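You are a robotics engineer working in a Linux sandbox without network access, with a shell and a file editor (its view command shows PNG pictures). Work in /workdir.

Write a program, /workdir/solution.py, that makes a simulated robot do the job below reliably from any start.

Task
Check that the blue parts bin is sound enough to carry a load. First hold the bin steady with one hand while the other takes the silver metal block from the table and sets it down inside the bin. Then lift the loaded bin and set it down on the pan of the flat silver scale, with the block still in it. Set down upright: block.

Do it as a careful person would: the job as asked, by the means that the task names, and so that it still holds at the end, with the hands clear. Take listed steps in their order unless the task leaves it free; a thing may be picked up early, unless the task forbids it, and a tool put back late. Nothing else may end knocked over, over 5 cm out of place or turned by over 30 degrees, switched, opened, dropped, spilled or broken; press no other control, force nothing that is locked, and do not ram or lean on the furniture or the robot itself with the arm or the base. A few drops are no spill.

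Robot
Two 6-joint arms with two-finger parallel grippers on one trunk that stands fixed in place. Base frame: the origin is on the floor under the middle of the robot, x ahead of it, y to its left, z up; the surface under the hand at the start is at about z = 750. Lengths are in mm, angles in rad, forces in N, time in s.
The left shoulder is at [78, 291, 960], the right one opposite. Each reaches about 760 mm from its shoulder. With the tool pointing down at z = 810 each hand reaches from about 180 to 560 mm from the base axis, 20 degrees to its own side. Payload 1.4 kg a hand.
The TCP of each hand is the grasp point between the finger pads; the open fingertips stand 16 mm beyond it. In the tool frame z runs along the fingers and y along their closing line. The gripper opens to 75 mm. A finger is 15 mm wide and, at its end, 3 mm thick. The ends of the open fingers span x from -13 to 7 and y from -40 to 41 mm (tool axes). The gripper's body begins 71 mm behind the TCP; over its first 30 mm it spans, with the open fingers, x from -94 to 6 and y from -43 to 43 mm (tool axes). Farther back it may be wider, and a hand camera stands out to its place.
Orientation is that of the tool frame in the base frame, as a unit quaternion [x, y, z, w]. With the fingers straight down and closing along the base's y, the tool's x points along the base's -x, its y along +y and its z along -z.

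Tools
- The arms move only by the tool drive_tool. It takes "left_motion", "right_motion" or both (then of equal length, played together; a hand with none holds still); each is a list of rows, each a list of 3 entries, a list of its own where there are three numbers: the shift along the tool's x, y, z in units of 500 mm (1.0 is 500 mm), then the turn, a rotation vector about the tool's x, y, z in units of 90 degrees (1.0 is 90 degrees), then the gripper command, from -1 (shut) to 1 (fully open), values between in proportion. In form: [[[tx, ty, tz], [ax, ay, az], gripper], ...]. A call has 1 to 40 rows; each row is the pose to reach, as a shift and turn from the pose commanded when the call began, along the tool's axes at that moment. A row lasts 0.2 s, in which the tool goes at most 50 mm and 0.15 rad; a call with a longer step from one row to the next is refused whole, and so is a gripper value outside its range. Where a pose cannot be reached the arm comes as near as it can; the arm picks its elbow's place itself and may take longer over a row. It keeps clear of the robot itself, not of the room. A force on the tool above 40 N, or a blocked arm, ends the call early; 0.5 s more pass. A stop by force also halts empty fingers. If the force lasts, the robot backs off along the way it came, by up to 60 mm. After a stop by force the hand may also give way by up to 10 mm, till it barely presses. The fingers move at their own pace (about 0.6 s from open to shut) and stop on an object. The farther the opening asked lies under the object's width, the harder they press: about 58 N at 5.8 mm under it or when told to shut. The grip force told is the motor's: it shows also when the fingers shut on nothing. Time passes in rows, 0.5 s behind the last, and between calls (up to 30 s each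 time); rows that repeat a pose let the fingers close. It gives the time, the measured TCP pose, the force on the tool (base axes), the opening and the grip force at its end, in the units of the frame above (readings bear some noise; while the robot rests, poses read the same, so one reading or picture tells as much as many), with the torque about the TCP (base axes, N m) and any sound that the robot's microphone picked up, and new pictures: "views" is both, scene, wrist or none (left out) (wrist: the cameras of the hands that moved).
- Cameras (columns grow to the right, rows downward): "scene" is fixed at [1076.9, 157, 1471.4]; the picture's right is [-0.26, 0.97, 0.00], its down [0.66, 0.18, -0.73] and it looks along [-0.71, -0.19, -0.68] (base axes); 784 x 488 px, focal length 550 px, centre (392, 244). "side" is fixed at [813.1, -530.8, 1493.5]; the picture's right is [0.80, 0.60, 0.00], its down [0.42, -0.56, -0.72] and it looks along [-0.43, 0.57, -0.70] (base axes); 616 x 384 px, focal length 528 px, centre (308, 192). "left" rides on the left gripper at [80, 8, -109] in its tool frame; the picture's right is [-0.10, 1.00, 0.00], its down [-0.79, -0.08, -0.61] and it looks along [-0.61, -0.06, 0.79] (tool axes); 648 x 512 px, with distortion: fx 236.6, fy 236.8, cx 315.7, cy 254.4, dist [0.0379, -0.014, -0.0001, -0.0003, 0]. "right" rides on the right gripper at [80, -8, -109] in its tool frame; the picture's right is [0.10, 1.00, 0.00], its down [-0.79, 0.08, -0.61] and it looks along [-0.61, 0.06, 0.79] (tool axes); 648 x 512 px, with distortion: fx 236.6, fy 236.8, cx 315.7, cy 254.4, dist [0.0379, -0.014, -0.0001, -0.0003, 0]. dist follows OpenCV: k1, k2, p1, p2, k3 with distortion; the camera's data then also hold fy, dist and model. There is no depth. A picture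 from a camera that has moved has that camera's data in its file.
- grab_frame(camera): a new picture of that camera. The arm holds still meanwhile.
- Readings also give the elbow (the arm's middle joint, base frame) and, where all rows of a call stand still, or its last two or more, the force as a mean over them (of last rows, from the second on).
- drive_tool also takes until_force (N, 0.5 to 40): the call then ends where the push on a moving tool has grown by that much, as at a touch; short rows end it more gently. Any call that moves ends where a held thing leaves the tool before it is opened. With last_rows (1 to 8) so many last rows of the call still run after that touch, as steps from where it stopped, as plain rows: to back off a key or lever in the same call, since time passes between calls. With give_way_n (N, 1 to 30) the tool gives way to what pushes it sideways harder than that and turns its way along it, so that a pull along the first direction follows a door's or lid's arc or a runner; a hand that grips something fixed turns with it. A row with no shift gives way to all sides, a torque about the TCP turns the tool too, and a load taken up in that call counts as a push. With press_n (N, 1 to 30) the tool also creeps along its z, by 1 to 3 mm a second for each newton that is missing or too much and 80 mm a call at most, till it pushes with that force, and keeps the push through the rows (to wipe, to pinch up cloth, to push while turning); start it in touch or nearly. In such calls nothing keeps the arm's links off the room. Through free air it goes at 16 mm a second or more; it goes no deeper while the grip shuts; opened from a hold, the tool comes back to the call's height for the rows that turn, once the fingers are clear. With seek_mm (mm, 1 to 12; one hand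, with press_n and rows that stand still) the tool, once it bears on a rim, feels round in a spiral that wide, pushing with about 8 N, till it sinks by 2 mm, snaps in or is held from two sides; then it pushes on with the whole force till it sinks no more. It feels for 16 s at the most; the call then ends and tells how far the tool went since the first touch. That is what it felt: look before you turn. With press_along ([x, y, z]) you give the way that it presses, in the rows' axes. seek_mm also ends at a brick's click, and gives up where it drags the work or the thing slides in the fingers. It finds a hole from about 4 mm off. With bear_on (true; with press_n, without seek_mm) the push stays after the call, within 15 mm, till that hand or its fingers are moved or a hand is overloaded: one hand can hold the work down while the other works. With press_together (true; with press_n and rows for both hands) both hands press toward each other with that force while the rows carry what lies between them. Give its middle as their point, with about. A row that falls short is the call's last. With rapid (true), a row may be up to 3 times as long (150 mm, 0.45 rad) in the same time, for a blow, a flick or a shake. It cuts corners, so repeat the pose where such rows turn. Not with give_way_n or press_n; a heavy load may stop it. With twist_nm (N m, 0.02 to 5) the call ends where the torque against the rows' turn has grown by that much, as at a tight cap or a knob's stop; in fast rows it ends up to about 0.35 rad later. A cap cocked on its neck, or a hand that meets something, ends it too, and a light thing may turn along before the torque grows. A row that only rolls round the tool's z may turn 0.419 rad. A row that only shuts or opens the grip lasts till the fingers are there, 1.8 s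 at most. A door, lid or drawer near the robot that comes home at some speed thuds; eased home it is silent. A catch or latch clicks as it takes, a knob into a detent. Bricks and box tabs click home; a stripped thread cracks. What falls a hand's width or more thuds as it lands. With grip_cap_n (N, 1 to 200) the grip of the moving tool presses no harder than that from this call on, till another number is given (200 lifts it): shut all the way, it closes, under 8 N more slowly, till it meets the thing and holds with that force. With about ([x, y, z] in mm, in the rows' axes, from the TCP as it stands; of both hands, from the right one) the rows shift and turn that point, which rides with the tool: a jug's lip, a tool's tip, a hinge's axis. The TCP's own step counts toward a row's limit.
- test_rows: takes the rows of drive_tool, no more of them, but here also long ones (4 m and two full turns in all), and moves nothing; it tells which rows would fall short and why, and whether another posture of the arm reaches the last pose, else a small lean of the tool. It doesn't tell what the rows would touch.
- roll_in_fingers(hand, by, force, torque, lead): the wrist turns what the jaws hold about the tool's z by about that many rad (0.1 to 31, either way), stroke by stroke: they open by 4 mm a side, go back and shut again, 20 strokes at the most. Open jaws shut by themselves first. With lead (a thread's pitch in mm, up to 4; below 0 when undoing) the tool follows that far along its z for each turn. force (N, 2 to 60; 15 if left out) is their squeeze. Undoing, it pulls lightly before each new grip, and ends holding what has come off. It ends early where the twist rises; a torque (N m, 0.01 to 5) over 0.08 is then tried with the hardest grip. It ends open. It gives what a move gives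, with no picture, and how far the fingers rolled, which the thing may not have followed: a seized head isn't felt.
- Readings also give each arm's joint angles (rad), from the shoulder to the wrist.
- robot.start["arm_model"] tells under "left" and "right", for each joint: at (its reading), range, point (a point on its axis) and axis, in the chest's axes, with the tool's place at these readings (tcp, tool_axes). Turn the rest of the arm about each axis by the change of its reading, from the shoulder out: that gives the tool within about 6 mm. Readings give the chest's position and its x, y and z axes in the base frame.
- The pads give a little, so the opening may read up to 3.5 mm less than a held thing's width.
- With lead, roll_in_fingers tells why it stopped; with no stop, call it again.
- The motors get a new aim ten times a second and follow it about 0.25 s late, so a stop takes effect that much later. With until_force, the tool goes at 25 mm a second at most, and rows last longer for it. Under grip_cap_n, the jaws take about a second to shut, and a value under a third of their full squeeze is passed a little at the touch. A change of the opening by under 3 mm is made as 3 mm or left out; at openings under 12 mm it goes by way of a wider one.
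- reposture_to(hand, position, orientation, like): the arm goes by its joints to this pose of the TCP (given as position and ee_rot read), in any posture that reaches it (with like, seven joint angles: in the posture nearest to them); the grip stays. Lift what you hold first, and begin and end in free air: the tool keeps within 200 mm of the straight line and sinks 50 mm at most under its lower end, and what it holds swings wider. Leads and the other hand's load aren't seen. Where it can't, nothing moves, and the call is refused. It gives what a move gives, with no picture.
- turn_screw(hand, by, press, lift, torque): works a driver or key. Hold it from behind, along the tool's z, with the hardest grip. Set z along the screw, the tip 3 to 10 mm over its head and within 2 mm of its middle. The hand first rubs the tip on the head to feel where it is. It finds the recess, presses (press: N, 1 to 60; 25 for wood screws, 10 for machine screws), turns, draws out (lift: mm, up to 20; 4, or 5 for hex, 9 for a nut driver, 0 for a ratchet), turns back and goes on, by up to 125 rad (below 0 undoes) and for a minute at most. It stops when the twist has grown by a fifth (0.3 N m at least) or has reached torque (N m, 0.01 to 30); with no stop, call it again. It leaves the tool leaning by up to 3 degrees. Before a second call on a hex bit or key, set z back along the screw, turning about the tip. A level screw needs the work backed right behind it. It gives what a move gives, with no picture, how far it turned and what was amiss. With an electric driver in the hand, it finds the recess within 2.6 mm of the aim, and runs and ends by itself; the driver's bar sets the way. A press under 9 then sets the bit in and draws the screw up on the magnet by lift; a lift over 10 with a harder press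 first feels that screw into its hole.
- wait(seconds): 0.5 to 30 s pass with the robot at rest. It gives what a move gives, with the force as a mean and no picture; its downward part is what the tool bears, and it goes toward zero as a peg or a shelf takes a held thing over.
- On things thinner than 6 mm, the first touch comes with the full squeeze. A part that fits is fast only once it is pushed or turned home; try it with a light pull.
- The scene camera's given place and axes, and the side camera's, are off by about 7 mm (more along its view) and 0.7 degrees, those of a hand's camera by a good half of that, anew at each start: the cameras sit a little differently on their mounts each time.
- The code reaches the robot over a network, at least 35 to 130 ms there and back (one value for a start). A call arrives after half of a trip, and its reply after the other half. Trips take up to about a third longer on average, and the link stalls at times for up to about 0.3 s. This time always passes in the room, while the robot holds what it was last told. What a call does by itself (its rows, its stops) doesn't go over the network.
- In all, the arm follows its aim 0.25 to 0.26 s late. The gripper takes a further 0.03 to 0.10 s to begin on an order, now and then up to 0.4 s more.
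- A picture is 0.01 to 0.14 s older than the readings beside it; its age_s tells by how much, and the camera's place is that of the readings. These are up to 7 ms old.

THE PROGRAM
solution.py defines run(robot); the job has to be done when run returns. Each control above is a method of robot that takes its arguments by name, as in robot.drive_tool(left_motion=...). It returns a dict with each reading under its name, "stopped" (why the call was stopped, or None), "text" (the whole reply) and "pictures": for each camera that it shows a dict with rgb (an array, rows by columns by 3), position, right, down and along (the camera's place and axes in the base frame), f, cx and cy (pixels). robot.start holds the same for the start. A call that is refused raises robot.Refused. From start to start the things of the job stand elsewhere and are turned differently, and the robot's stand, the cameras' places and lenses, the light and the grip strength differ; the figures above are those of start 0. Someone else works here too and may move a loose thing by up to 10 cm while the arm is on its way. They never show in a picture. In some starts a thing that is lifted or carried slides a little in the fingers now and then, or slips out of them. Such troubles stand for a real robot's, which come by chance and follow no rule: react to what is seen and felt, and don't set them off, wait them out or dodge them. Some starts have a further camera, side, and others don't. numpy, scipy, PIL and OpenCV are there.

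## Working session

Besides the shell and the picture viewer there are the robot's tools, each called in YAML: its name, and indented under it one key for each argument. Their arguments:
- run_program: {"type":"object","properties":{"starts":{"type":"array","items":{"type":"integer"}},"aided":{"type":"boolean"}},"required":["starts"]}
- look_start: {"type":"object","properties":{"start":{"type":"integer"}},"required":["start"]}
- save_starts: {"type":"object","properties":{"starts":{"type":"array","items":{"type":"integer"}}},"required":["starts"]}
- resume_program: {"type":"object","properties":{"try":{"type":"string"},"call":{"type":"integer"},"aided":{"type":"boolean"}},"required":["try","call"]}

Start 0 reads:
time_s: 0.0
left_position: [297.5, 150.1, 969.1]
left_ee_rot: [0.0, 1.0, -0.002, -0.002]
left_contact_force: [-0.2, -0.6, -1.1]
left_wrist_torque: [0.0, 0.02, 0.03]
left_opening: 75.0
left_gripper_force: 0.1
left_joint angles: [0.487, 0.18, 0.0, 1.672, 1.292, 1.567, 0.487]
left_elbow: [119.1, 268.0, 1220.1]
right_position: [308.8, -123.9, 969.8]
right_ee_rot: [-0.002, 1.0, 0.004, 0.0]
right_contact_force: [-0.1, 0.2, 0.3]
right_wrist_torque: [0.01, 0.02, 0.02]
right_opening: 75.0
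right_gripper_force: 0.1
right_joint angles: [0.538, 0.262, 0.0, 1.569, 1.307, 1.564, 0.534]
right_elbow: [136.1, -255.1, 1215.2]
chest position: [0.0, 0.1, 960.1]
chest axes: [[1.0, 0.0002, 0.0], [-0.0002, 1.0, 0.0], [0.0, 0.0, 1.0]]
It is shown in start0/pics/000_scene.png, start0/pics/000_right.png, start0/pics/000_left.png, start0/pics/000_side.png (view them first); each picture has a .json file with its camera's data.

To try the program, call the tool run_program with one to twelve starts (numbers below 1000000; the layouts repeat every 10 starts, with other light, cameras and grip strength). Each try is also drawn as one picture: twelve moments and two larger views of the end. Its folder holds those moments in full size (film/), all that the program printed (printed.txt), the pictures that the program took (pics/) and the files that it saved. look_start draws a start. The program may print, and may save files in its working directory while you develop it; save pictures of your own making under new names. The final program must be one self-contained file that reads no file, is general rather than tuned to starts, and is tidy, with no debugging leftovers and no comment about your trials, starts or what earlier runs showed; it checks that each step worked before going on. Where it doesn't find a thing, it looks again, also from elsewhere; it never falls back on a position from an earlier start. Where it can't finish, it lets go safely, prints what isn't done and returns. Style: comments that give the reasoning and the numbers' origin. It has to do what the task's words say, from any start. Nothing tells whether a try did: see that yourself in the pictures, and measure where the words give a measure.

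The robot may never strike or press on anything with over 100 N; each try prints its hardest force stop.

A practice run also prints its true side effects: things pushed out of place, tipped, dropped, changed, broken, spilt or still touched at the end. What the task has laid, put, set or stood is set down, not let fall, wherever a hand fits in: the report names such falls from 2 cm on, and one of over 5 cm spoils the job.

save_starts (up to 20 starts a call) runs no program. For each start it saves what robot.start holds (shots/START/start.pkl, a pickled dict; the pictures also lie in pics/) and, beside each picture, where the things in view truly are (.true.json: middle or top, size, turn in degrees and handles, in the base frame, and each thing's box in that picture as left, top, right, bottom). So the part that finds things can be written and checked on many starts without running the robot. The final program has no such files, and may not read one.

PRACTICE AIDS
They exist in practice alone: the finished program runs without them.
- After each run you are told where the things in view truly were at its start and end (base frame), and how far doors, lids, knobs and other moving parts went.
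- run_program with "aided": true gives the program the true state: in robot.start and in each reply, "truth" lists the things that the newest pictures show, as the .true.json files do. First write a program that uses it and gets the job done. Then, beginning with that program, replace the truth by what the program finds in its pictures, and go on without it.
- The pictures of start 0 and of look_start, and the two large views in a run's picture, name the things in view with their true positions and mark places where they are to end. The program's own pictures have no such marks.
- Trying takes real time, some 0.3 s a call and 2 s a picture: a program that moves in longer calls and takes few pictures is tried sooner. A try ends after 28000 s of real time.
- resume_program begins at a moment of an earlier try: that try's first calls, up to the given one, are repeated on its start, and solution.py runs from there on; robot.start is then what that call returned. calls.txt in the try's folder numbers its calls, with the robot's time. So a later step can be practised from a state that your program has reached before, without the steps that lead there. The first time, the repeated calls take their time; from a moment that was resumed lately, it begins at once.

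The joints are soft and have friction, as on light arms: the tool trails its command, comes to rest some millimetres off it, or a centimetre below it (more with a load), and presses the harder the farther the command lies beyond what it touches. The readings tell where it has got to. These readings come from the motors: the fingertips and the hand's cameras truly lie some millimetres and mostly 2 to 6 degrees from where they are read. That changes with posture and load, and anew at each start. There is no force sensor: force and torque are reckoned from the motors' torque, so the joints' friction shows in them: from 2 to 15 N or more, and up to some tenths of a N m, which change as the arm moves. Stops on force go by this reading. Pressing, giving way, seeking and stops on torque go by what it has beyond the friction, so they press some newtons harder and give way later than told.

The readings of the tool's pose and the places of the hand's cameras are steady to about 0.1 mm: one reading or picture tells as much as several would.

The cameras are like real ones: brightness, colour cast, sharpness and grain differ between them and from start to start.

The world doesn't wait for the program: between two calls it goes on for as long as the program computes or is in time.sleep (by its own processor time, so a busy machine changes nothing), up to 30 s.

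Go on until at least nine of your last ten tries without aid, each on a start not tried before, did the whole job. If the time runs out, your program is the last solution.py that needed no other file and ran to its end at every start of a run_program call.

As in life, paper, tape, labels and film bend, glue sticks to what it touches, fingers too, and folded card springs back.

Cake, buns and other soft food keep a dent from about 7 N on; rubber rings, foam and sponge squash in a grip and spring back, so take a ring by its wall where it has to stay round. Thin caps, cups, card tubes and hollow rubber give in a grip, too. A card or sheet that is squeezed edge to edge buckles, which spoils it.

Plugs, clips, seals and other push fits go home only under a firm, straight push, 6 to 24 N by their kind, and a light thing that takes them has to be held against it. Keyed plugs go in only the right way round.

```bash
cd /workdir; ls -laR . | head -60; for f in start0/pics/*.json; do echo $f; cat $f; echo; done; nproc; python3 -c "import cv2, scipy, numpy; print(cv2.__version__, scipy.__version__, numpy.__version__)"
```

```text
.:
total 16
drwxr-xr-x  4 agent agent 4096 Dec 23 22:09 .
drwxr-xr-x 22 root  root  4096 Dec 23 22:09 ..
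drwxr-xr-x  2 agent agent 4096 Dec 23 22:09 pics
drwxr-xr-x  3 agent agent 4096 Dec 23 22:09 start0

./pics:
total 8
drwxr-xr-x 2 agent agent 4096 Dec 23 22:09 .
drwxr-xr-x 4 agent agent 4096 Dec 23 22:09 ..

./start0:
total 12
drwxr-xr-x 3 agent agent 4096 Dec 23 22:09 .
drwxr-xr-x 4 agent agent 4096 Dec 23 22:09 ..
drwxr-xr-x 2 agent agent 4096 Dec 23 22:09 pics

./start0/pics:
total 1876
drwxr-xr-x 2 agent agent   4096 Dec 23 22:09 .
drwxr-xr-x 3 agent agent   4096 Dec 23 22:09 ..
-rw-r--r-- 1 agent agent    276 Jan  1  1970 000_left.json
-rw-r--r-- 1 agent agent 510939 Jan  1  1970 000_left.png
-rw-r--r-- 1 agent agent    276 Jan  1  1970 000_right.json
-rw-r--r-- 1 agent agent 380187 Jan  1  1970 000_right.png
-rw-r--r-- 1 agent agent    196 Jan  1  1970 000_scene.json
-rw-r--r-- 1 agent agent 643192 Jan  1  1970 000_scene.png
-rw-r--r-- 1 agent agent    194 Jan  1  1970 000_side.json
-rw-r--r-- 1 agent agent 355128 Jan  1  1970 000_side.png
start0/pics/000_left.json
{"position": [217.7, 157.7, 1079.1], "right": [0.099, 0.9951, -0.0022], "down": [0.7885, -0.0771, 0.6103], "along": [0.6071, -0.0622, -0.7923], "f": 236.6, "cx": 315.7, "cy": 254.4, "fy": 236.8, "dist": [0.0379, -0.014, -0.0001, -0.0003, 0], "model": "radial", "age_s": 0.046}
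start0/pics/000_right.json
{"position": [229.2, -133.5, 1079.2], "right": [-0.0992, 0.9951, 0.0084], "down": [0.7863, 0.0733, 0.6135], "along": [0.6099, 0.0675, -0.7897], "f": 236.6, "cx": 315.7, "cy": 254.4, "fy": 236.8, "dist": [0.0379, -0.014, -0.0001, -0.0003, 0], "model": "radial", "age_s": 0.025}
start0/pics/000_scene.json
{"position": [1076.9, 157.0, 1471.4], "right": [-0.2588, 0.9659, 0.0], "down": [0.6599, 0.1768, -0.7303], "along": [-0.7054, -0.189, -0.6832], "f": 549.8, "cx": 392.0, "cy": 244.0, "age_s": 0.051}
start0/pics/000_side.json
{"position": [813.1, -530.8, 1493.5], "right": [0.8015, 0.598, 0.0], "down": [0.4171, -0.559, -0.7167], "along": [-0.4286, 0.5744, -0.6974], "f": 527.5, "cx": 308.0, "cy": 192.0, "age_s": 0.115}
2
4.12.0 1.16.1 2.3.5
```

View /workdir/start0/pics/000_scene.png

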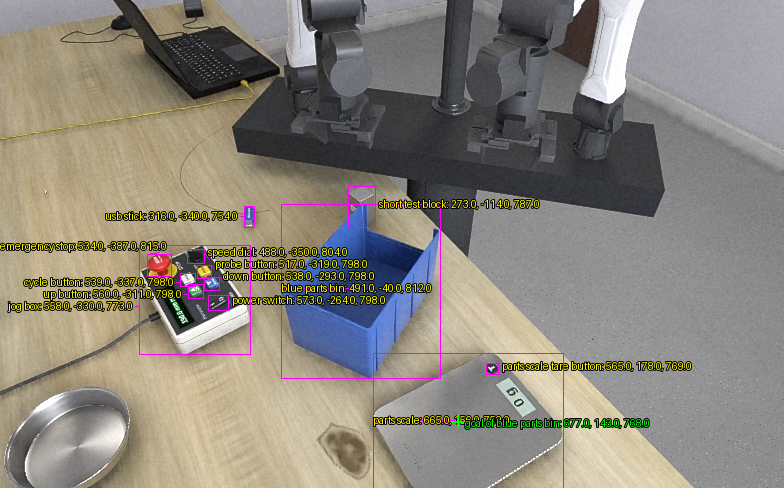

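View /workdir/start0/pics/000_right.png

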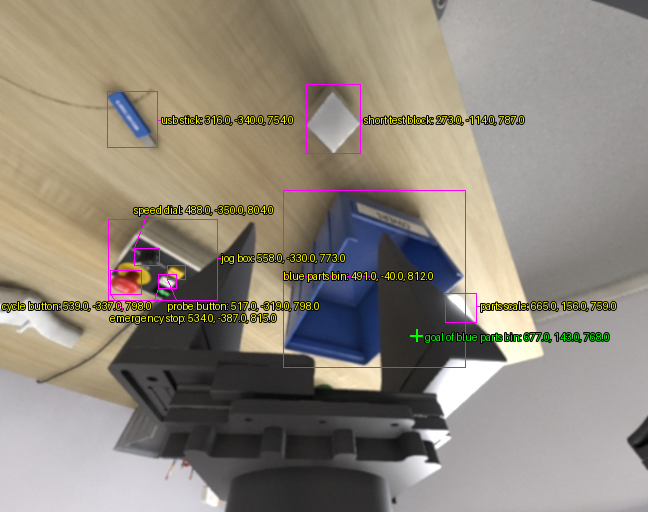

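View /workdir/start0/pics/000_left.png

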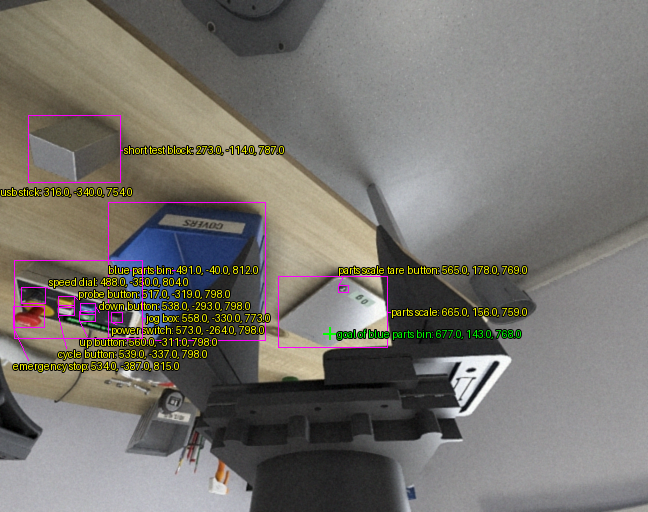

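View /workdir/start0/pics/000_side.png

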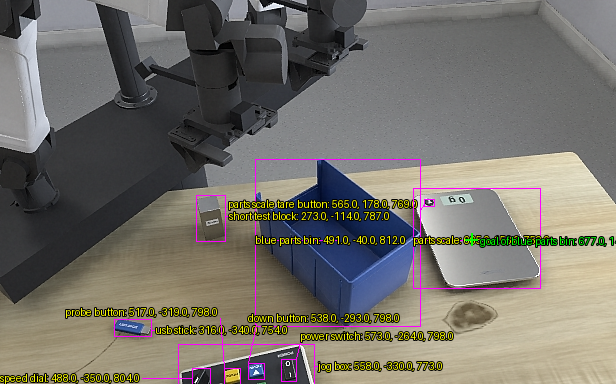

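save_starts:
  starts: [0,1,2,3,4,5,6,7,8,9,10,11,12,13,14,15,16,17,18,19]

```text
shots/0: start.pkl, pics/000_scene.true.json, pics/000_right.true.json, pics/000_left.true.json, pics/000_side.true.json
shots/1: start.pkl, pics/000_scene.true.json, pics/000_right.true.json, pics/000_left.true.json, pics/000_side.true.json
shots/2: start.pkl, pics/000_scene.true.json, pics/000_right.true.json, pics/000_left.true.json, pics/000_side.true.json
shots/3: start.pkl, pics/000_scene.true.json, pics/000_right.true.json, pics/000_left.true.json, pics/000_side.true.json
shots/4: start.pkl, pics/000_scene.true.json, pics/000_right.true.json, pics/000_left.true.json, pics/000_side.true.json
shots/5: start.pkl, pics/000_scene.true.json, pics/000_right.true.json, pics/000_left.true.json, pics/000_side.true.json
shots/6: start.pkl, pics/000_scene.true.json, pics/000_right.true.json, pics/000_left.true.json, pics/000_side.true.json
shots/7: start.pkl, pics/000_scene.true.json, pics/000_right.true.json, pics/000_left.true.json, pics/000_side.true.json
shots/8: start.pkl, pics/000_scene.true.json, pics/000_right.true.json, pics/000_left.true.json, pics/000_side.true.json
shots/9: start.pkl, pics/000_scene.true.json, pics/000_right.true.json, pics/000_left.true.json, pics/000_side.true.json
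shots/10: start.pkl, pics/000_scene.true.json, pics/000_right.true.json, pics/000_left.true.json, pics/000_side.true.json
shots/11: start.pkl, pics/000_scene.true.json, pics/000_right.true.json, pics/000_left.true.json, pics/000_side.true.json
shots/12: start.pkl, pics/000_scene.true.json, pics/000_right.true.json, pics/000_left.true.json, pics/000_side.true.json
shots/13: start.pkl, pics/000_scene.true.json, pics/000_right.true.json, pics/000_left.true.json, pics/000_side.true.json
shots/14: start.pkl, pics/000_scene.true.json, pics/000_right.true.json, pics/000_left.true.json, pics/000_side.true.json
shots/15: start.pkl, pics/000_scene.true.json, pics/000_right.true.json, pics/000_left.true.json, pics/000_side.true.json
shots/16: start.pkl, pics/000_scene.true.json, pics/000_right.true.json, pics/000_left.true.json, pics/000_side.true.json
shots/17: start.pkl, pics/000_scene.true.json, pics/000_right.true.json, pics/000_left.true.json, pics/000_side.true.json
shots/18: start.pkl, pics/000_scene.true.json, pics/000_right.true.json, pics/000_left.true.json, pics/000_side.true.json
shots/19: start.pkl, pics/000_scene.true.json, pics/000_right.true.json, pics/000_left.true.json, pics/000_side.true.json
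```

```bash
cd /workdir; ls -R shots/0; cat shots/0/pics/000_scene.true.json; python3 -c "
import pickle
s=pickle.load(open('shots/0/start.pkl','rb'))
for k,v in s.items():
    if k=='pictures':
        for c,p in v.items(): print(c,{a:(b if a!='rgb' else b.shape) for a,b in p.items()})
    else: print(k,':',v)
"
```

```text
shots/0:
pics
start.pkl

shots/0/pics:
000_left.json
000_left.png
000_left.true.json
000_right.json
000_right.png
000_right.true.json
000_scene.json
000_scene.png
000_scene.true.json
000_side.json
000_side.png
000_side.true.json
{"time_s": 0.0, "things": [{"name": "blue parts bin", "centre": [491.0, -40.0, 812.0], "size": [150.0, 235.0, 125.0], "yaw": -103.0, "tilt": 0, "foot_top_z": [750.0, 875.0], "handles": [[380.0, -14.0, 815.0]], "box": [281, 204, 440, 378]}, {"name": "short test block", "centre": [273.0, -114.0, 787.0], "size": [36.0, 36.0, 75.0], "yaw": 56.0, "tilt": 0, "foot_top_z": [750.0, 825.0], "box": [348, 186, 375, 227]}, {"name": "cover bin", "top": [491.0, -40.0, 754.0], "size": [136.0, 221.0], "yaw": -103.0}, {"name": "parts scale pan", "top": [677.0, 143.0, 768.0], "size": [146.0, 140.0], "yaw": -135.0}, {"name": "usb stick", "centre": [316.0, -340.0, 754.0], "size": [18.0, 8.0, 56.0], "yaw": -65.0, "tilt": 90, "foot_top_z": [750.0, 758.0], "box": [244, 206, 254, 227]}, {"name": "down button", "centre": [538.0, -293.0, 798.0], "handles": [[538.0, -293.0, 803.0]], "moves": "slides", "axis": [0.0, 0.0, -1.0], "now": -0.0, "shut_open": [0.0, 3.0], "box": [204, 277, 219, 290]}, {"name": "probe button", "centre": [517.0, -319.0, 798.0], "handles": [[517.0, -319.0, 803.0]], "moves": "slides", "axis": [0.0, 0.0, -1.0], "now": -0.0, "shut_open": [0.0, 3.0], "box": [197, 265, 211, 278]}, {"name": "speed dial", "centre": [488.0, -350.0, 804.0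], "handles": [[488.0, -350.0, 810.0]], "moves": "turns", "axis": [0.0, 0.0, -1.0], "pivot": [488.0, -350.0, 796.0], "now": 70.0, "shut_open": [0.0, 70.0], "box": [187, 249, 204, 263]}, {"name": "parts scale tare button", "centre": [565.0, 178.0, 769.0], "handles": [[565.0, 178.0, 771.0]], "moves": "slides", "axis": [0.0, 0.0, -1.0], "now": -0.0, "shut_open": [0.0, 2.0], "box": [486, 363, 498, 374]}, {"name": "power switch", "centre": [573.0, -264.0, 798.0], "handles": [[574.0, -265.0, 802.0]], "moves": "turns", "axis": [0.63, 0.78, 0.0], "pivot": [573.0, -264.0, 796.0], "now": 20.0, "shut_open": [0.0, 20.0], "box": [208, 295, 228, 310]}, {"name": "up button", "centre": [560.0, -311.0, 798.0], "handles": [[560.0, -311.0, 803.0]], "moves": "slides", "axis": [0.0, 0.0, -1.0], "now": -0.0, "shut_open": [0.0, 3.0], "box": [188, 284, 203, 298]}, {"name": "cycle button", "centre": [539.0, -337.0, 798.0], "handles": [[539.0, -337.0, 803.0]], "moves": "slides", "axis": [0.0, 0.0, -1.0], "now": -0.0, "shut_open": [0.0, 3.0], "box": [180, 273, 195, 286]}, {"name": "jog box", "centre": [558.0, -330.0, 773.0], "size": [180.0, 136.0, 46.0], "yaw": -129.0, "tilt": 0, "foot_top_z": [750.0, 796.0], "box": [139, 245, 250, 354]}, {"name": "emergency stop", "centre": [534.0, -387.0, 815.0], "handles": [[534.0, -387.0, 822.0]], "moves": "slides", "axis": [0.0, 0.0, -1.0], "now": 0.0, "shut_open": [0.0, 7.0], "box": [147, 254, 171, 276]}, {"name": "parts scale", "centre": [665.0, 156.0, 759.0], "size": [170.0, 220.0, 18.0], "yaw": -135.0, "tilt": 0, "foot_top_z": [750.0, 768.0], "box": [373, 353, 563, 488]}]}stopped : None
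text : time_s: 0.0
left_position: [297.5, 150.1, 969.1]
left_ee_rot: [0.0, 1.0, -0.002, -0.002]
left_contact_force: [-0.2, -0.6, -1.1]
left_wrist_torque: [0.0, 0.02, 0.03]
left_opening: 75.0
left_gripper_force: 0.1
left_joint angles: [0.487, 0.18, 0.0, 1.672, 1.292, 1.567, 0.487]
left_elbow: [119.1, 268.0, 1220.1]
right_position: [308.8, -123.9, 969.8]
right_ee_rot: [-0.002, 1.0, 0.004, 0.0]
right_contact_force: [-0.1, 0.2, 0.3]
right_wrist_torque: [0.01, 0.02, 0.02]
right_opening: 75.0
right_gripper_force: 0.1
right_joint angles: [0.538, 0.262, 0.0, 1.569, 1.307, 1.564, 0.534]
right_elbow: [136.1, -255.1, 1215.2]
chest position: [0.0, 0.1, 960.1]
chest axes: [[1.0, 0.0002, 0.0], [-0.0002, 1.0, 0.0], [0.0, 0.0, 1.0]]
time_s : 0.0
left_position : [297.5, 150.1, 969.1]
left_ee_rot : [0.0, 1.0, -0.002, -0.002]
left_contact_force : [-0.2, -0.6, -1.1]
left_wrist_torque : [0.0, 0.02, 0.03]
left_opening : 75.0
left_gripper_force : 0.1
left_joint angles : [0.487, 0.18, 0.0, 1.672, 1.292, 1.567, 0.487]
left_elbow : [119.1, 268.0, 1220.1]
right_position : [308.8, -123.9, 969.8]
right_ee_rot : [-0.002, 1.0, 0.004, 0.0]
right_contact_force : [-0.1, 0.2, 0.3]
right_wrist_torque : [0.01, 0.02, 0.02]
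right_opening : 75.0
right_gripper_force : 0.1
right_joint angles : [0.538, 0.262, 0.0, 1.569, 1.307, 1.564, 0.534]
right_elbow : [136.1, -255.1, 1215.2]
chest position : [0.0, 0.1, 960.1]
chest axes : [[1.0, 0.0002, 0.0], [-0.0002, 1.0, 0.0], [0.0, 0.0, 1.0]]
scene {'position': array([1076.9,  157. , 1471.4]), 'right': array([-0.2588,  0.9659,  0.    ]), 'down': array([ 0.6599,  0.1768, -0.7303]), 'along': array([-0.7054, -0.189 , -0.6832]), 'f': 549.8, 'cx': 392.0, 'cy': 244.0, 'age_s': 0.051, 'rgb': (488, 784, 3)}
right {'position': array([ 229.2, -133.5, 1079.2]), 'right': array([-0.0992,  0.9951,  0.0084]), 'down': array([0.7863, 0.0733, 0.6135]), 'along': array([ 0.6099,  0.0675, -0.7897]), 'f': 236.6, 'cx': 315.7, 'cy': 254.4, 'fy': 236.8, 'dist': array([ 0.0379, -0.014 , -0.0001, -0.0003,  0.    ]), 'model': 'radial', 'age_s': 0.025, 'rgb': (512, 648, 3)}
left {'position': array([ 217.7,  157.7, 1079.1]), 'right': array([ 0.099 ,  0.9951, -0.0022]), 'down': array([ 0.7885, -0.0771,  0.6103]), 'along': array([ 0.6071, -0.0622, -0.7923]), 'f': 236.6, 'cx': 315.7, 'cy': 254.4, 'fy': 236.8, 'dist': array([ 0.0379, -0.014 , -0.0001, -0.0003,  0.    ]), 'model': 'radial', 'age_s': 0.046, 'rgb': (512, 648, 3)}
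side {'position': array([ 813.1, -530.8, 1493.5]), 'right': array([0.8015, 0.598 , 0.    ]), 'down': array([ 0.4171, -0.559 , -0.7167]), 'along': array([-0.4286,  0.5744, -0.6974]), 'f': 527.5, 'cx': 308.0, 'cy': 192.0, 'age_s': 0.115, 'rgb': (384, 616, 3)}
arm_model : {'left': {'at': [0.4873, 0.18012, 0.0, 1.67185, 1.29119, 1.56678, 0.48695], 'range': [[-2.58309, 3.01942], [-1.53589, 2.05949], [0.0, 0.0], [0.03491, 3.05433], [-1.53589, 1.53589], [0.03491, 3.10669], [-2.05949, 2.05949]], 'point': [[60.0, 300.0, -40.9], [77.7, 290.6, 0.0], [77.7, 290.6, 0.0], [119.4, 268.5, 259.7], [342.1, 150.5, 249.4], [377.0, 132.0, 175.3], [341.9, 150.4, 140.1]], 'axis': [[0.0, 0.0, -1.0], [0.4682, 0.8836, 0.0], [0.0, 0.0, 0.0], [0.4682, 0.8836, 0.0], [0.4682, 0.8836, 0.0], [0.8836, -0.4682, -0.0015], [0.0032, 0.0028, 1.0]], 'slides': [False, False, False, False, False, False, False], 'tcp': [297.5, 150.1, 9.2], 'tool_axes': [[-1.0, 0.0003, 0.0032], [0.0002, 1.0, -0.0028], [-0.0032, -0.0028, -1.0]]}, 'right': {'at': [0.53809, 0.26215, 0.0, 1.56853, 1.30673, 1.56451, 0.53477], 'range': [[-2.58309, 3.01942], [-1.53589, 2.05949], [0.0, 0.0], [0.03491, 3.05433], [-1.53589, 1.53589], [0.03491, 3.10669], [-2.05949, 2.05949]], 'point': [[60.0, -300.0, -40.9], [77.2, -289.7, 0.0], [77.2, -289.7, 0.0], [135.9, -254.7, 255.0], [352.5, -125.4, 250.0], [386.7, -105.0, 176.2], [352.8, -125.0, 140.7]], 'axis': [[0.0, 0.0, 1.0], [-0.5125, 0.8587, 0.0], [0.0, 0.0, 0.0], [-0.5125, 0.8587, 0.0], [-0.5125, 0.8587, 0.0], [-0.8587, -0.5125, -0.0042], [0.0004, 0.0076, -1.0]], 'slides': [False, False, False, False, False, False, False], 'tcp': [308.8, -124.2, 9.7], 'tool_axes': [[-1.0, -0.0033, -0.0004], [-0.0033, 1.0, 0.0076], [0.0004, 0.0076, -1.0]]}}
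```

```bash
cd /workdir; cat > summ.py <<'E'
import json,pickle,glob,sys
for s in map(int,sys.argv[1:]):
    T={}
    for f in glob.glob(f'shots/{s}/pics/*.true.json'):
        for t in json.load(open(f))['things']: T[t['name']]=t
    st=pickle.load(open(f'shots/{s}/start.pkl','rb'))
    print('==',s,list(st['pictures']),'L',st['left_position'],'R',st['right_position'],'chest',st['chest position'],st['chest axes'][0])
    for n,t in T.items():
        if 'moves' in t and 'tare' not in n: continue
        print('   ',n,t.get('centre',t.get('top')),t.get('size'),t.get('yaw'),t.get('handles',''))
E
python3 summ.py 0 1 2 3 4 5 6 7 8 9 10 11
```

```text
== 0 ['scene', 'right', 'left', 'side'] L [297.5, 150.1, 969.1] R [308.8, -123.9, 969.8] chest [0.0, 0.1, 960.1] [1.0, 0.0002, 0.0]
    blue parts bin [491.0, -40.0, 812.0] [150.0, 235.0, 125.0] -103.0 [[380.0, -14.0, 815.0]]
    short test block [273.0, -114.0, 787.0] [36.0, 36.0, 75.0] 56.0 
    cover bin [491.0, -40.0, 754.0] [136.0, 221.0] -103.0 
    parts scale pan [677.0, 143.0, 768.0] [146.0, 140.0] -135.0 
    usb stick [316.0, -340.0, 754.0] [18.0, 8.0, 56.0] -65.0 
    parts scale tare button [565.0, 178.0, 769.0] None None [[565.0, 178.0, 771.0]]
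    jog box [558.0, -330.0, 773.0] [180.0, 136.0, 46.0] -129.0 
    parts scale [665.0, 156.0, 759.0] [170.0, 220.0, 18.0] -135.0 
== 1 ['scene', 'right', 'left', 'side'] L [294.1, 155.7, 969.5] R [314.8, -105.8, 969.4] chest [-0.1, 0.0, 960.0] [1.0, 0.0, 0.0]
    blue parts bin [523.0, 33.0, 812.0] [150.0, 235.0, 125.0] 21.0 [[564.0, -74.0, 815.0]]
    short test block [269.0, -54.0, 787.0] [36.0, 36.0, 75.0] -87.0 
    cover bin [523.0, 33.0, 754.0] [136.0, 221.0] 21.0 
    parts scale pan [677.0, 214.0, 768.0] [146.0, 140.0] -135.0 
    usb stick [316.0, -269.0, 754.0] [18.0, 8.0, 56.0] -65.0 
    jog box [558.0, -260.0, 773.0] [180.0, 136.0, 46.0] -129.0 
    parts scale tare button [565.0, 248.0, 769.0] None None [[565.0, 248.0, 771.0]]
    parts scale [665.0, 226.0, 759.0] [170.0, 220.0, 18.0] -135.0 
== 2 ['scene', 'right', 'left', 'side'] L [311.1, 119.6, 970.2] R [294.7, -154.1, 1028.5] chest [-0.0, -0.0, 959.9] [1.0, 0.0, 0.0]
    blue parts bin [557.0, -27.0, 812.0] [150.0, 235.0, 125.0] 28.0 [[611.0, -128.0, 815.0]]
    short test block [474.0, -175.0, 787.0] [36.0, 36.0, 75.0] -11.0 
    cover bin [557.0, -27.0, 754.0] [136.0, 221.0] 28.0 
    parts scale pan [713.0, 107.0, 768.0] [146.0, 140.0] -135.0 
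    parts scale tare button [600.0, 142.0, 769.0] None None [[600.0, 142.0, 771.0]]
    usb stick [352.0, -375.0, 754.0] [18.0, 8.0, 56.0] -65.0 
    parts scale [700.0, 120.0, 759.0] [170.0, 220.0, 18.0] -135.0 
    jog box [593.0, -366.0, 773.0] [180.0, 136.0, 46.0] -129.0 
== 3 ['scene', 'right', 'left', 'side'] L [269.7, 47.1, 969.8] R [290.8, -162.4, 1012.2] chest [-0.1, -0.0, 959.9] [1.0, 0.0002, 0.0]
    blue parts bin [413.0, -61.0, 812.0] [150.0, 235.0, 125.0] -160.0 [[373.0, 47.0, 815.0]]
    short test block [228.0, -272.0, 787.0] [36.0, 36.0, 75.0] 118.0 
    cover bin [413.0, -61.0, 754.0] [136.0, 221.0] -160.0 
    parts scale pan [677.0, 72.0, 768.0] [146.0, 140.0] -135.0 
    usb stick [316.0, -410.0, 754.0] [18.0, 8.0, 56.0] -65.0 
    parts scale tare button [565.0, 107.0, 769.0] None None [[565.0, 107.0, 771.0]]
    jog box [558.0, -401.0, 773.0] [180.0, 136.0, 46.0] -129.0 
    parts scale [665.0, 85.0, 759.0] [170.0, 220.0, 18.0] -135.0 
== 4 ['scene', 'right', 'left', 'side'] L [265.1, 69.0, 969.3] R [306.3, -129.5, 1001.5] chest [0.1, -0.2, 959.9] [1.0, 0.0002, 0.0]
    blue parts bin [491.0, -56.0, 812.0] [150.0, 235.0, 125.0] 77.0 [[602.0, -82.0, 815.0]]
    short test block [359.0, -187.0, 787.0] [36.0, 36.0, 75.0] -56.0 
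    cover bin [491.0, -56.0, 754.0] [136.0, 221.0] 77.0 
    parts scale pan [677.0, 143.0, 768.0] [146.0, 140.0] -135.0 
    usb stick [316.0, -340.0, 754.0] [18.0, 8.0, 56.0] -65.0 
    parts scale tare button [565.0, 178.0, 769.0] None None [[565.0, 178.0, 771.0]]
    jog box [558.0, -330.0, 773.0] [180.0, 136.0, 46.0] -129.0 
== 5 ['scene', 'right', 'left', 'side'] L [304.2, 136.9, 969.8] R [305.3, -130.1, 968.9] chest [-0.1, -0.1, 959.8] [1.0, 0.0002, 0.0]
    blue parts bin [438.0, -13.0, 812.0] [150.0, 235.0, 125.0] -115.0 [[334.0, 35.0, 815.0]]
    short test block [259.0, -96.0, 787.0] [36.0, 36.0, 75.0] -86.0 
    cover bin [438.0, -13.0, 754.0] [136.0, 221.0] -115.0 
    parts scale pan [677.0, 143.0, 768.0] [146.0, 140.0] -135.0 
    usb stick [316.0, -340.0, 754.0] [18.0, 8.0, 56.0] -65.0 
    parts scale tare button [565.0, 178.0, 769.0] None None [[565.0, 178.0, 771.0]]
    jog box [558.0, -330.0, 773.0] [180.0, 136.0, 46.0] -129.0 
    parts scale [665.0, 156.0, 759.0] [170.0, 220.0, 18.0] -135.0 
== 6 ['scene', 'right', 'left', 'side'] L [301.9, 142.0, 998.4] R [300.0, -143.4, 1002.1] chest [0.0, -0.0, 959.9] [1.0, 0.0002, 0.0]
    blue parts bin [467.0, 5.0, 812.0] [150.0, 235.0, 125.0] 36.0 [[534.0, -88.0, 815.0]]
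    short test block [269.0, -102.0, 787.0] [36.0, 36.0, 75.0] -166.0 
    parts scale pan [677.0, 143.0, 768.0] [146.0, 140.0] -135.0 
    usb stick [316.0, -340.0, 754.0] [18.0, 8.0, 56.0] -65.0 
    parts scale tare button [565.0, 178.0, 769.0] None None [[565.0, 178.0, 771.0]]
    jog box [558.0, -330.0, 773.0] [180.0, 136.0, 46.0] -129.0 
    parts scale [665.0, 156.0, 759.0] [170.0, 220.0, 18.0] -135.0 
== 7 ['scene', 'right', 'left', 'side'] L [315.2, 107.5, 970.0] R [345.0, -194.5, 969.5] chest [-0.1, 0.2, 959.9] [1.0, -0.0002, 0.0]
    blue parts bin [440.0, -71.0, 812.0] [150.0, 235.0, 125.0] -97.0 [[326.0, -58.0, 815.0]]
    short test block [486.0, -202.0, 787.0] [36.0, 36.0, 75.0] 49.0 
    cover bin [440.0, -71.0, 754.0] [136.0, 221.0] -97.0 
    parts scale pan [578.0, 180.0, 768.0] [146.0, 140.0] -90.0 
    parts scale tare button [474.0, 125.0, 769.0] None None [[474.0, 125.0, 771.0]]
    parts scale [560.0, 180.0, 759.0] [170.0, 220.0, 18.0] -90.0 
    usb stick [664.0, -417.0, 754.0] [18.0, 8.0, 56.0] -20.0 
== 8 ['scene', 'right', 'left', 'side'] L [311.2, 115.6, 969.8] R [298.0, -147.6, 1003.7] chest [0.1, -0.0, 959.9] [1.0, 0.0, 0.0]
    blue parts bin [445.0, -28.0, 812.0] [150.0, 235.0, 125.0] -158.0 [[403.0, 78.0, 815.0]]
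    short test block [316.0, -151.0, 787.0] [36.0, 36.0, 75.0] -83.0 
    cover bin [445.0, -28.0, 754.0] [136.0, 221.0] -158.0 
    parts scale pan [713.0, 107.0, 768.0] [146.0, 140.0] -135.0 
    usb stick [352.0, -375.0, 754.0] [18.0, 8.0, 56.0] -65.0 
    parts scale tare button [600.0, 142.0, 769.0] None None [[600.0, 142.0, 771.0]]
    jog box [593.0, -366.0, 773.0] [180.0, 136.0, 46.0] -129.0 
    parts scale [700.0, 120.0, 759.0] [170.0, 220.0, 18.0] -135.0 
== 9 ['scene', 'right', 'left', 'side'] L [344.5, 186.8, 970.1] R [301.8, -139.5, 969.7] chest [-0.1, 0.0, 959.9] [1.0, 0.0002, 0.0]
    blue parts bin [474.0, 4.0, 812.0] [150.0, 235.0, 125.0] -132.0 [[390.0, 81.0, 815.0]]
    short test block [313.0, -159.0, 787.0] [36.0, 36.0, 75.0] -174.0 
    cover bin [474.0, 4.0, 754.0] [136.0, 221.0] -132.0 
    parts scale pan [677.0, 143.0, 768.0] [146.0, 140.0] -135.0 
    usb stick [316.0, -340.0, 754.0] [18.0, 8.0, 56.0] -65.0 
    parts scale tare button [565.0, 178.0, 769.0] None None [[565.0, 178.0, 771.0]]
    jog box [558.0, -330.0, 773.0] [180.0, 136.0, 46.0] -129.0 
    parts scale [665.0, 156.0, 759.0] [170.0, 220.0, 18.0] -135.0 
== 10 ['scene', 'right', 'left', 'side'] L [305.8, 129.3, 969.8] R [305.9, -130.7, 969.4] chest [0.1, 0.1, 960.0] [1.0, 0.0002, 0.0]
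    blue parts bin [491.0, -40.0, 812.0] [150.0, 235.0, 125.0] -103.0 [[380.0, -14.0, 815.0]]
    short test block [273.0, -114.0, 787.0] [36.0, 36.0, 75.0] 56.0 
    cover bin [491.0, -40.0, 754.0] [136.0, 221.0] -103.0 
    parts scale pan [677.0, 143.0, 768.0] [146.0, 140.0] -135.0 
    usb stick [316.0, -340.0, 754.0] [18.0, 8.0, 56.0] -65.0 
    parts scale tare button [565.0, 178.0, 769.0] None None [[565.0, 178.0, 771.0]]
    jog box [558.0, -330.0, 773.0] [180.0, 136.0, 46.0] -129.0 
    parts scale [665.0, 156.0, 759.0] [170.0, 220.0, 18.0] -135.0 
== 11 ['scene', 'right', 'left', 'side'] L [274.4, 190.5, 1016.2] R [266.7, -70.9, 1020.6] chest [-0.0, 0.1, 959.9] [1.0, 0.0, 0.0]
    blue parts bin [523.0, 33.0, 812.0] [150.0, 235.0, 125.0] 21.0 [[564.0, -74.0, 815.0]]
    short test block [269.0, -54.0, 787.0] [36.0, 36.0, 75.0] -87.0 
    cover bin [523.0, 33.0, 754.0] [136.0, 221.0] 21.0 
    parts scale pan [677.0, 214.0, 768.0] [146.0, 140.0] -135.0 
    usb stick [316.0, -269.0, 754.0] [18.0, 8.0, 56.0] -65.0 
    parts scale tare button [565.0, 248.0, 769.0] None None [[565.0, 248.0, 771.0]]
    jog box [558.0, -260.0, 773.0] [180.0, 136.0, 46.0] -129.0 
```

```bash
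cd /workdir; mkdir -p v; cat > mont.py <<'E'
import sys,cv2,numpy as np
def mont(files,out,cols=2,w=784):
    ims=[]
    for f in files:
        im=cv2.imread(f) if isinstance(f,str) else f
        if im is None: im=np.zeros((488,784,3),np.uint8)
        im=cv2.resize(im,(w,int(im.shape[0]*w/im.shape[1])),interpolation=cv2.INTER_AREA if w<im.shape[1] else cv2.INTER_CUBIC)
        ims.append(im)
    h=max(i.shape[0] for i in ims)
    rows=(len(ims)+cols-1)//cols
    M=np.zeros((rows*h,cols*w,3),np.uint8)
    for k,i in enumerate(ims): M[k//cols*h:k//cols*h+i.shape[0],k%cols*w:k%cols*w+w]=i
    cv2.imwrite(out,M)
if __name__=='__main__':
    mont(sys.argv[4:],sys.argv[1],int(sys.argv[2]),int(sys.argv[3]))
E
python3 mont.py v/a.png 2 784 shots/{1,2,3,4,5,6}/pics/000_scene.png;python3 mont.py v/b.png 2 784 shots/{7,8,9,10,11,12}/pics/000_scene.png
```

```text
(no output)
```

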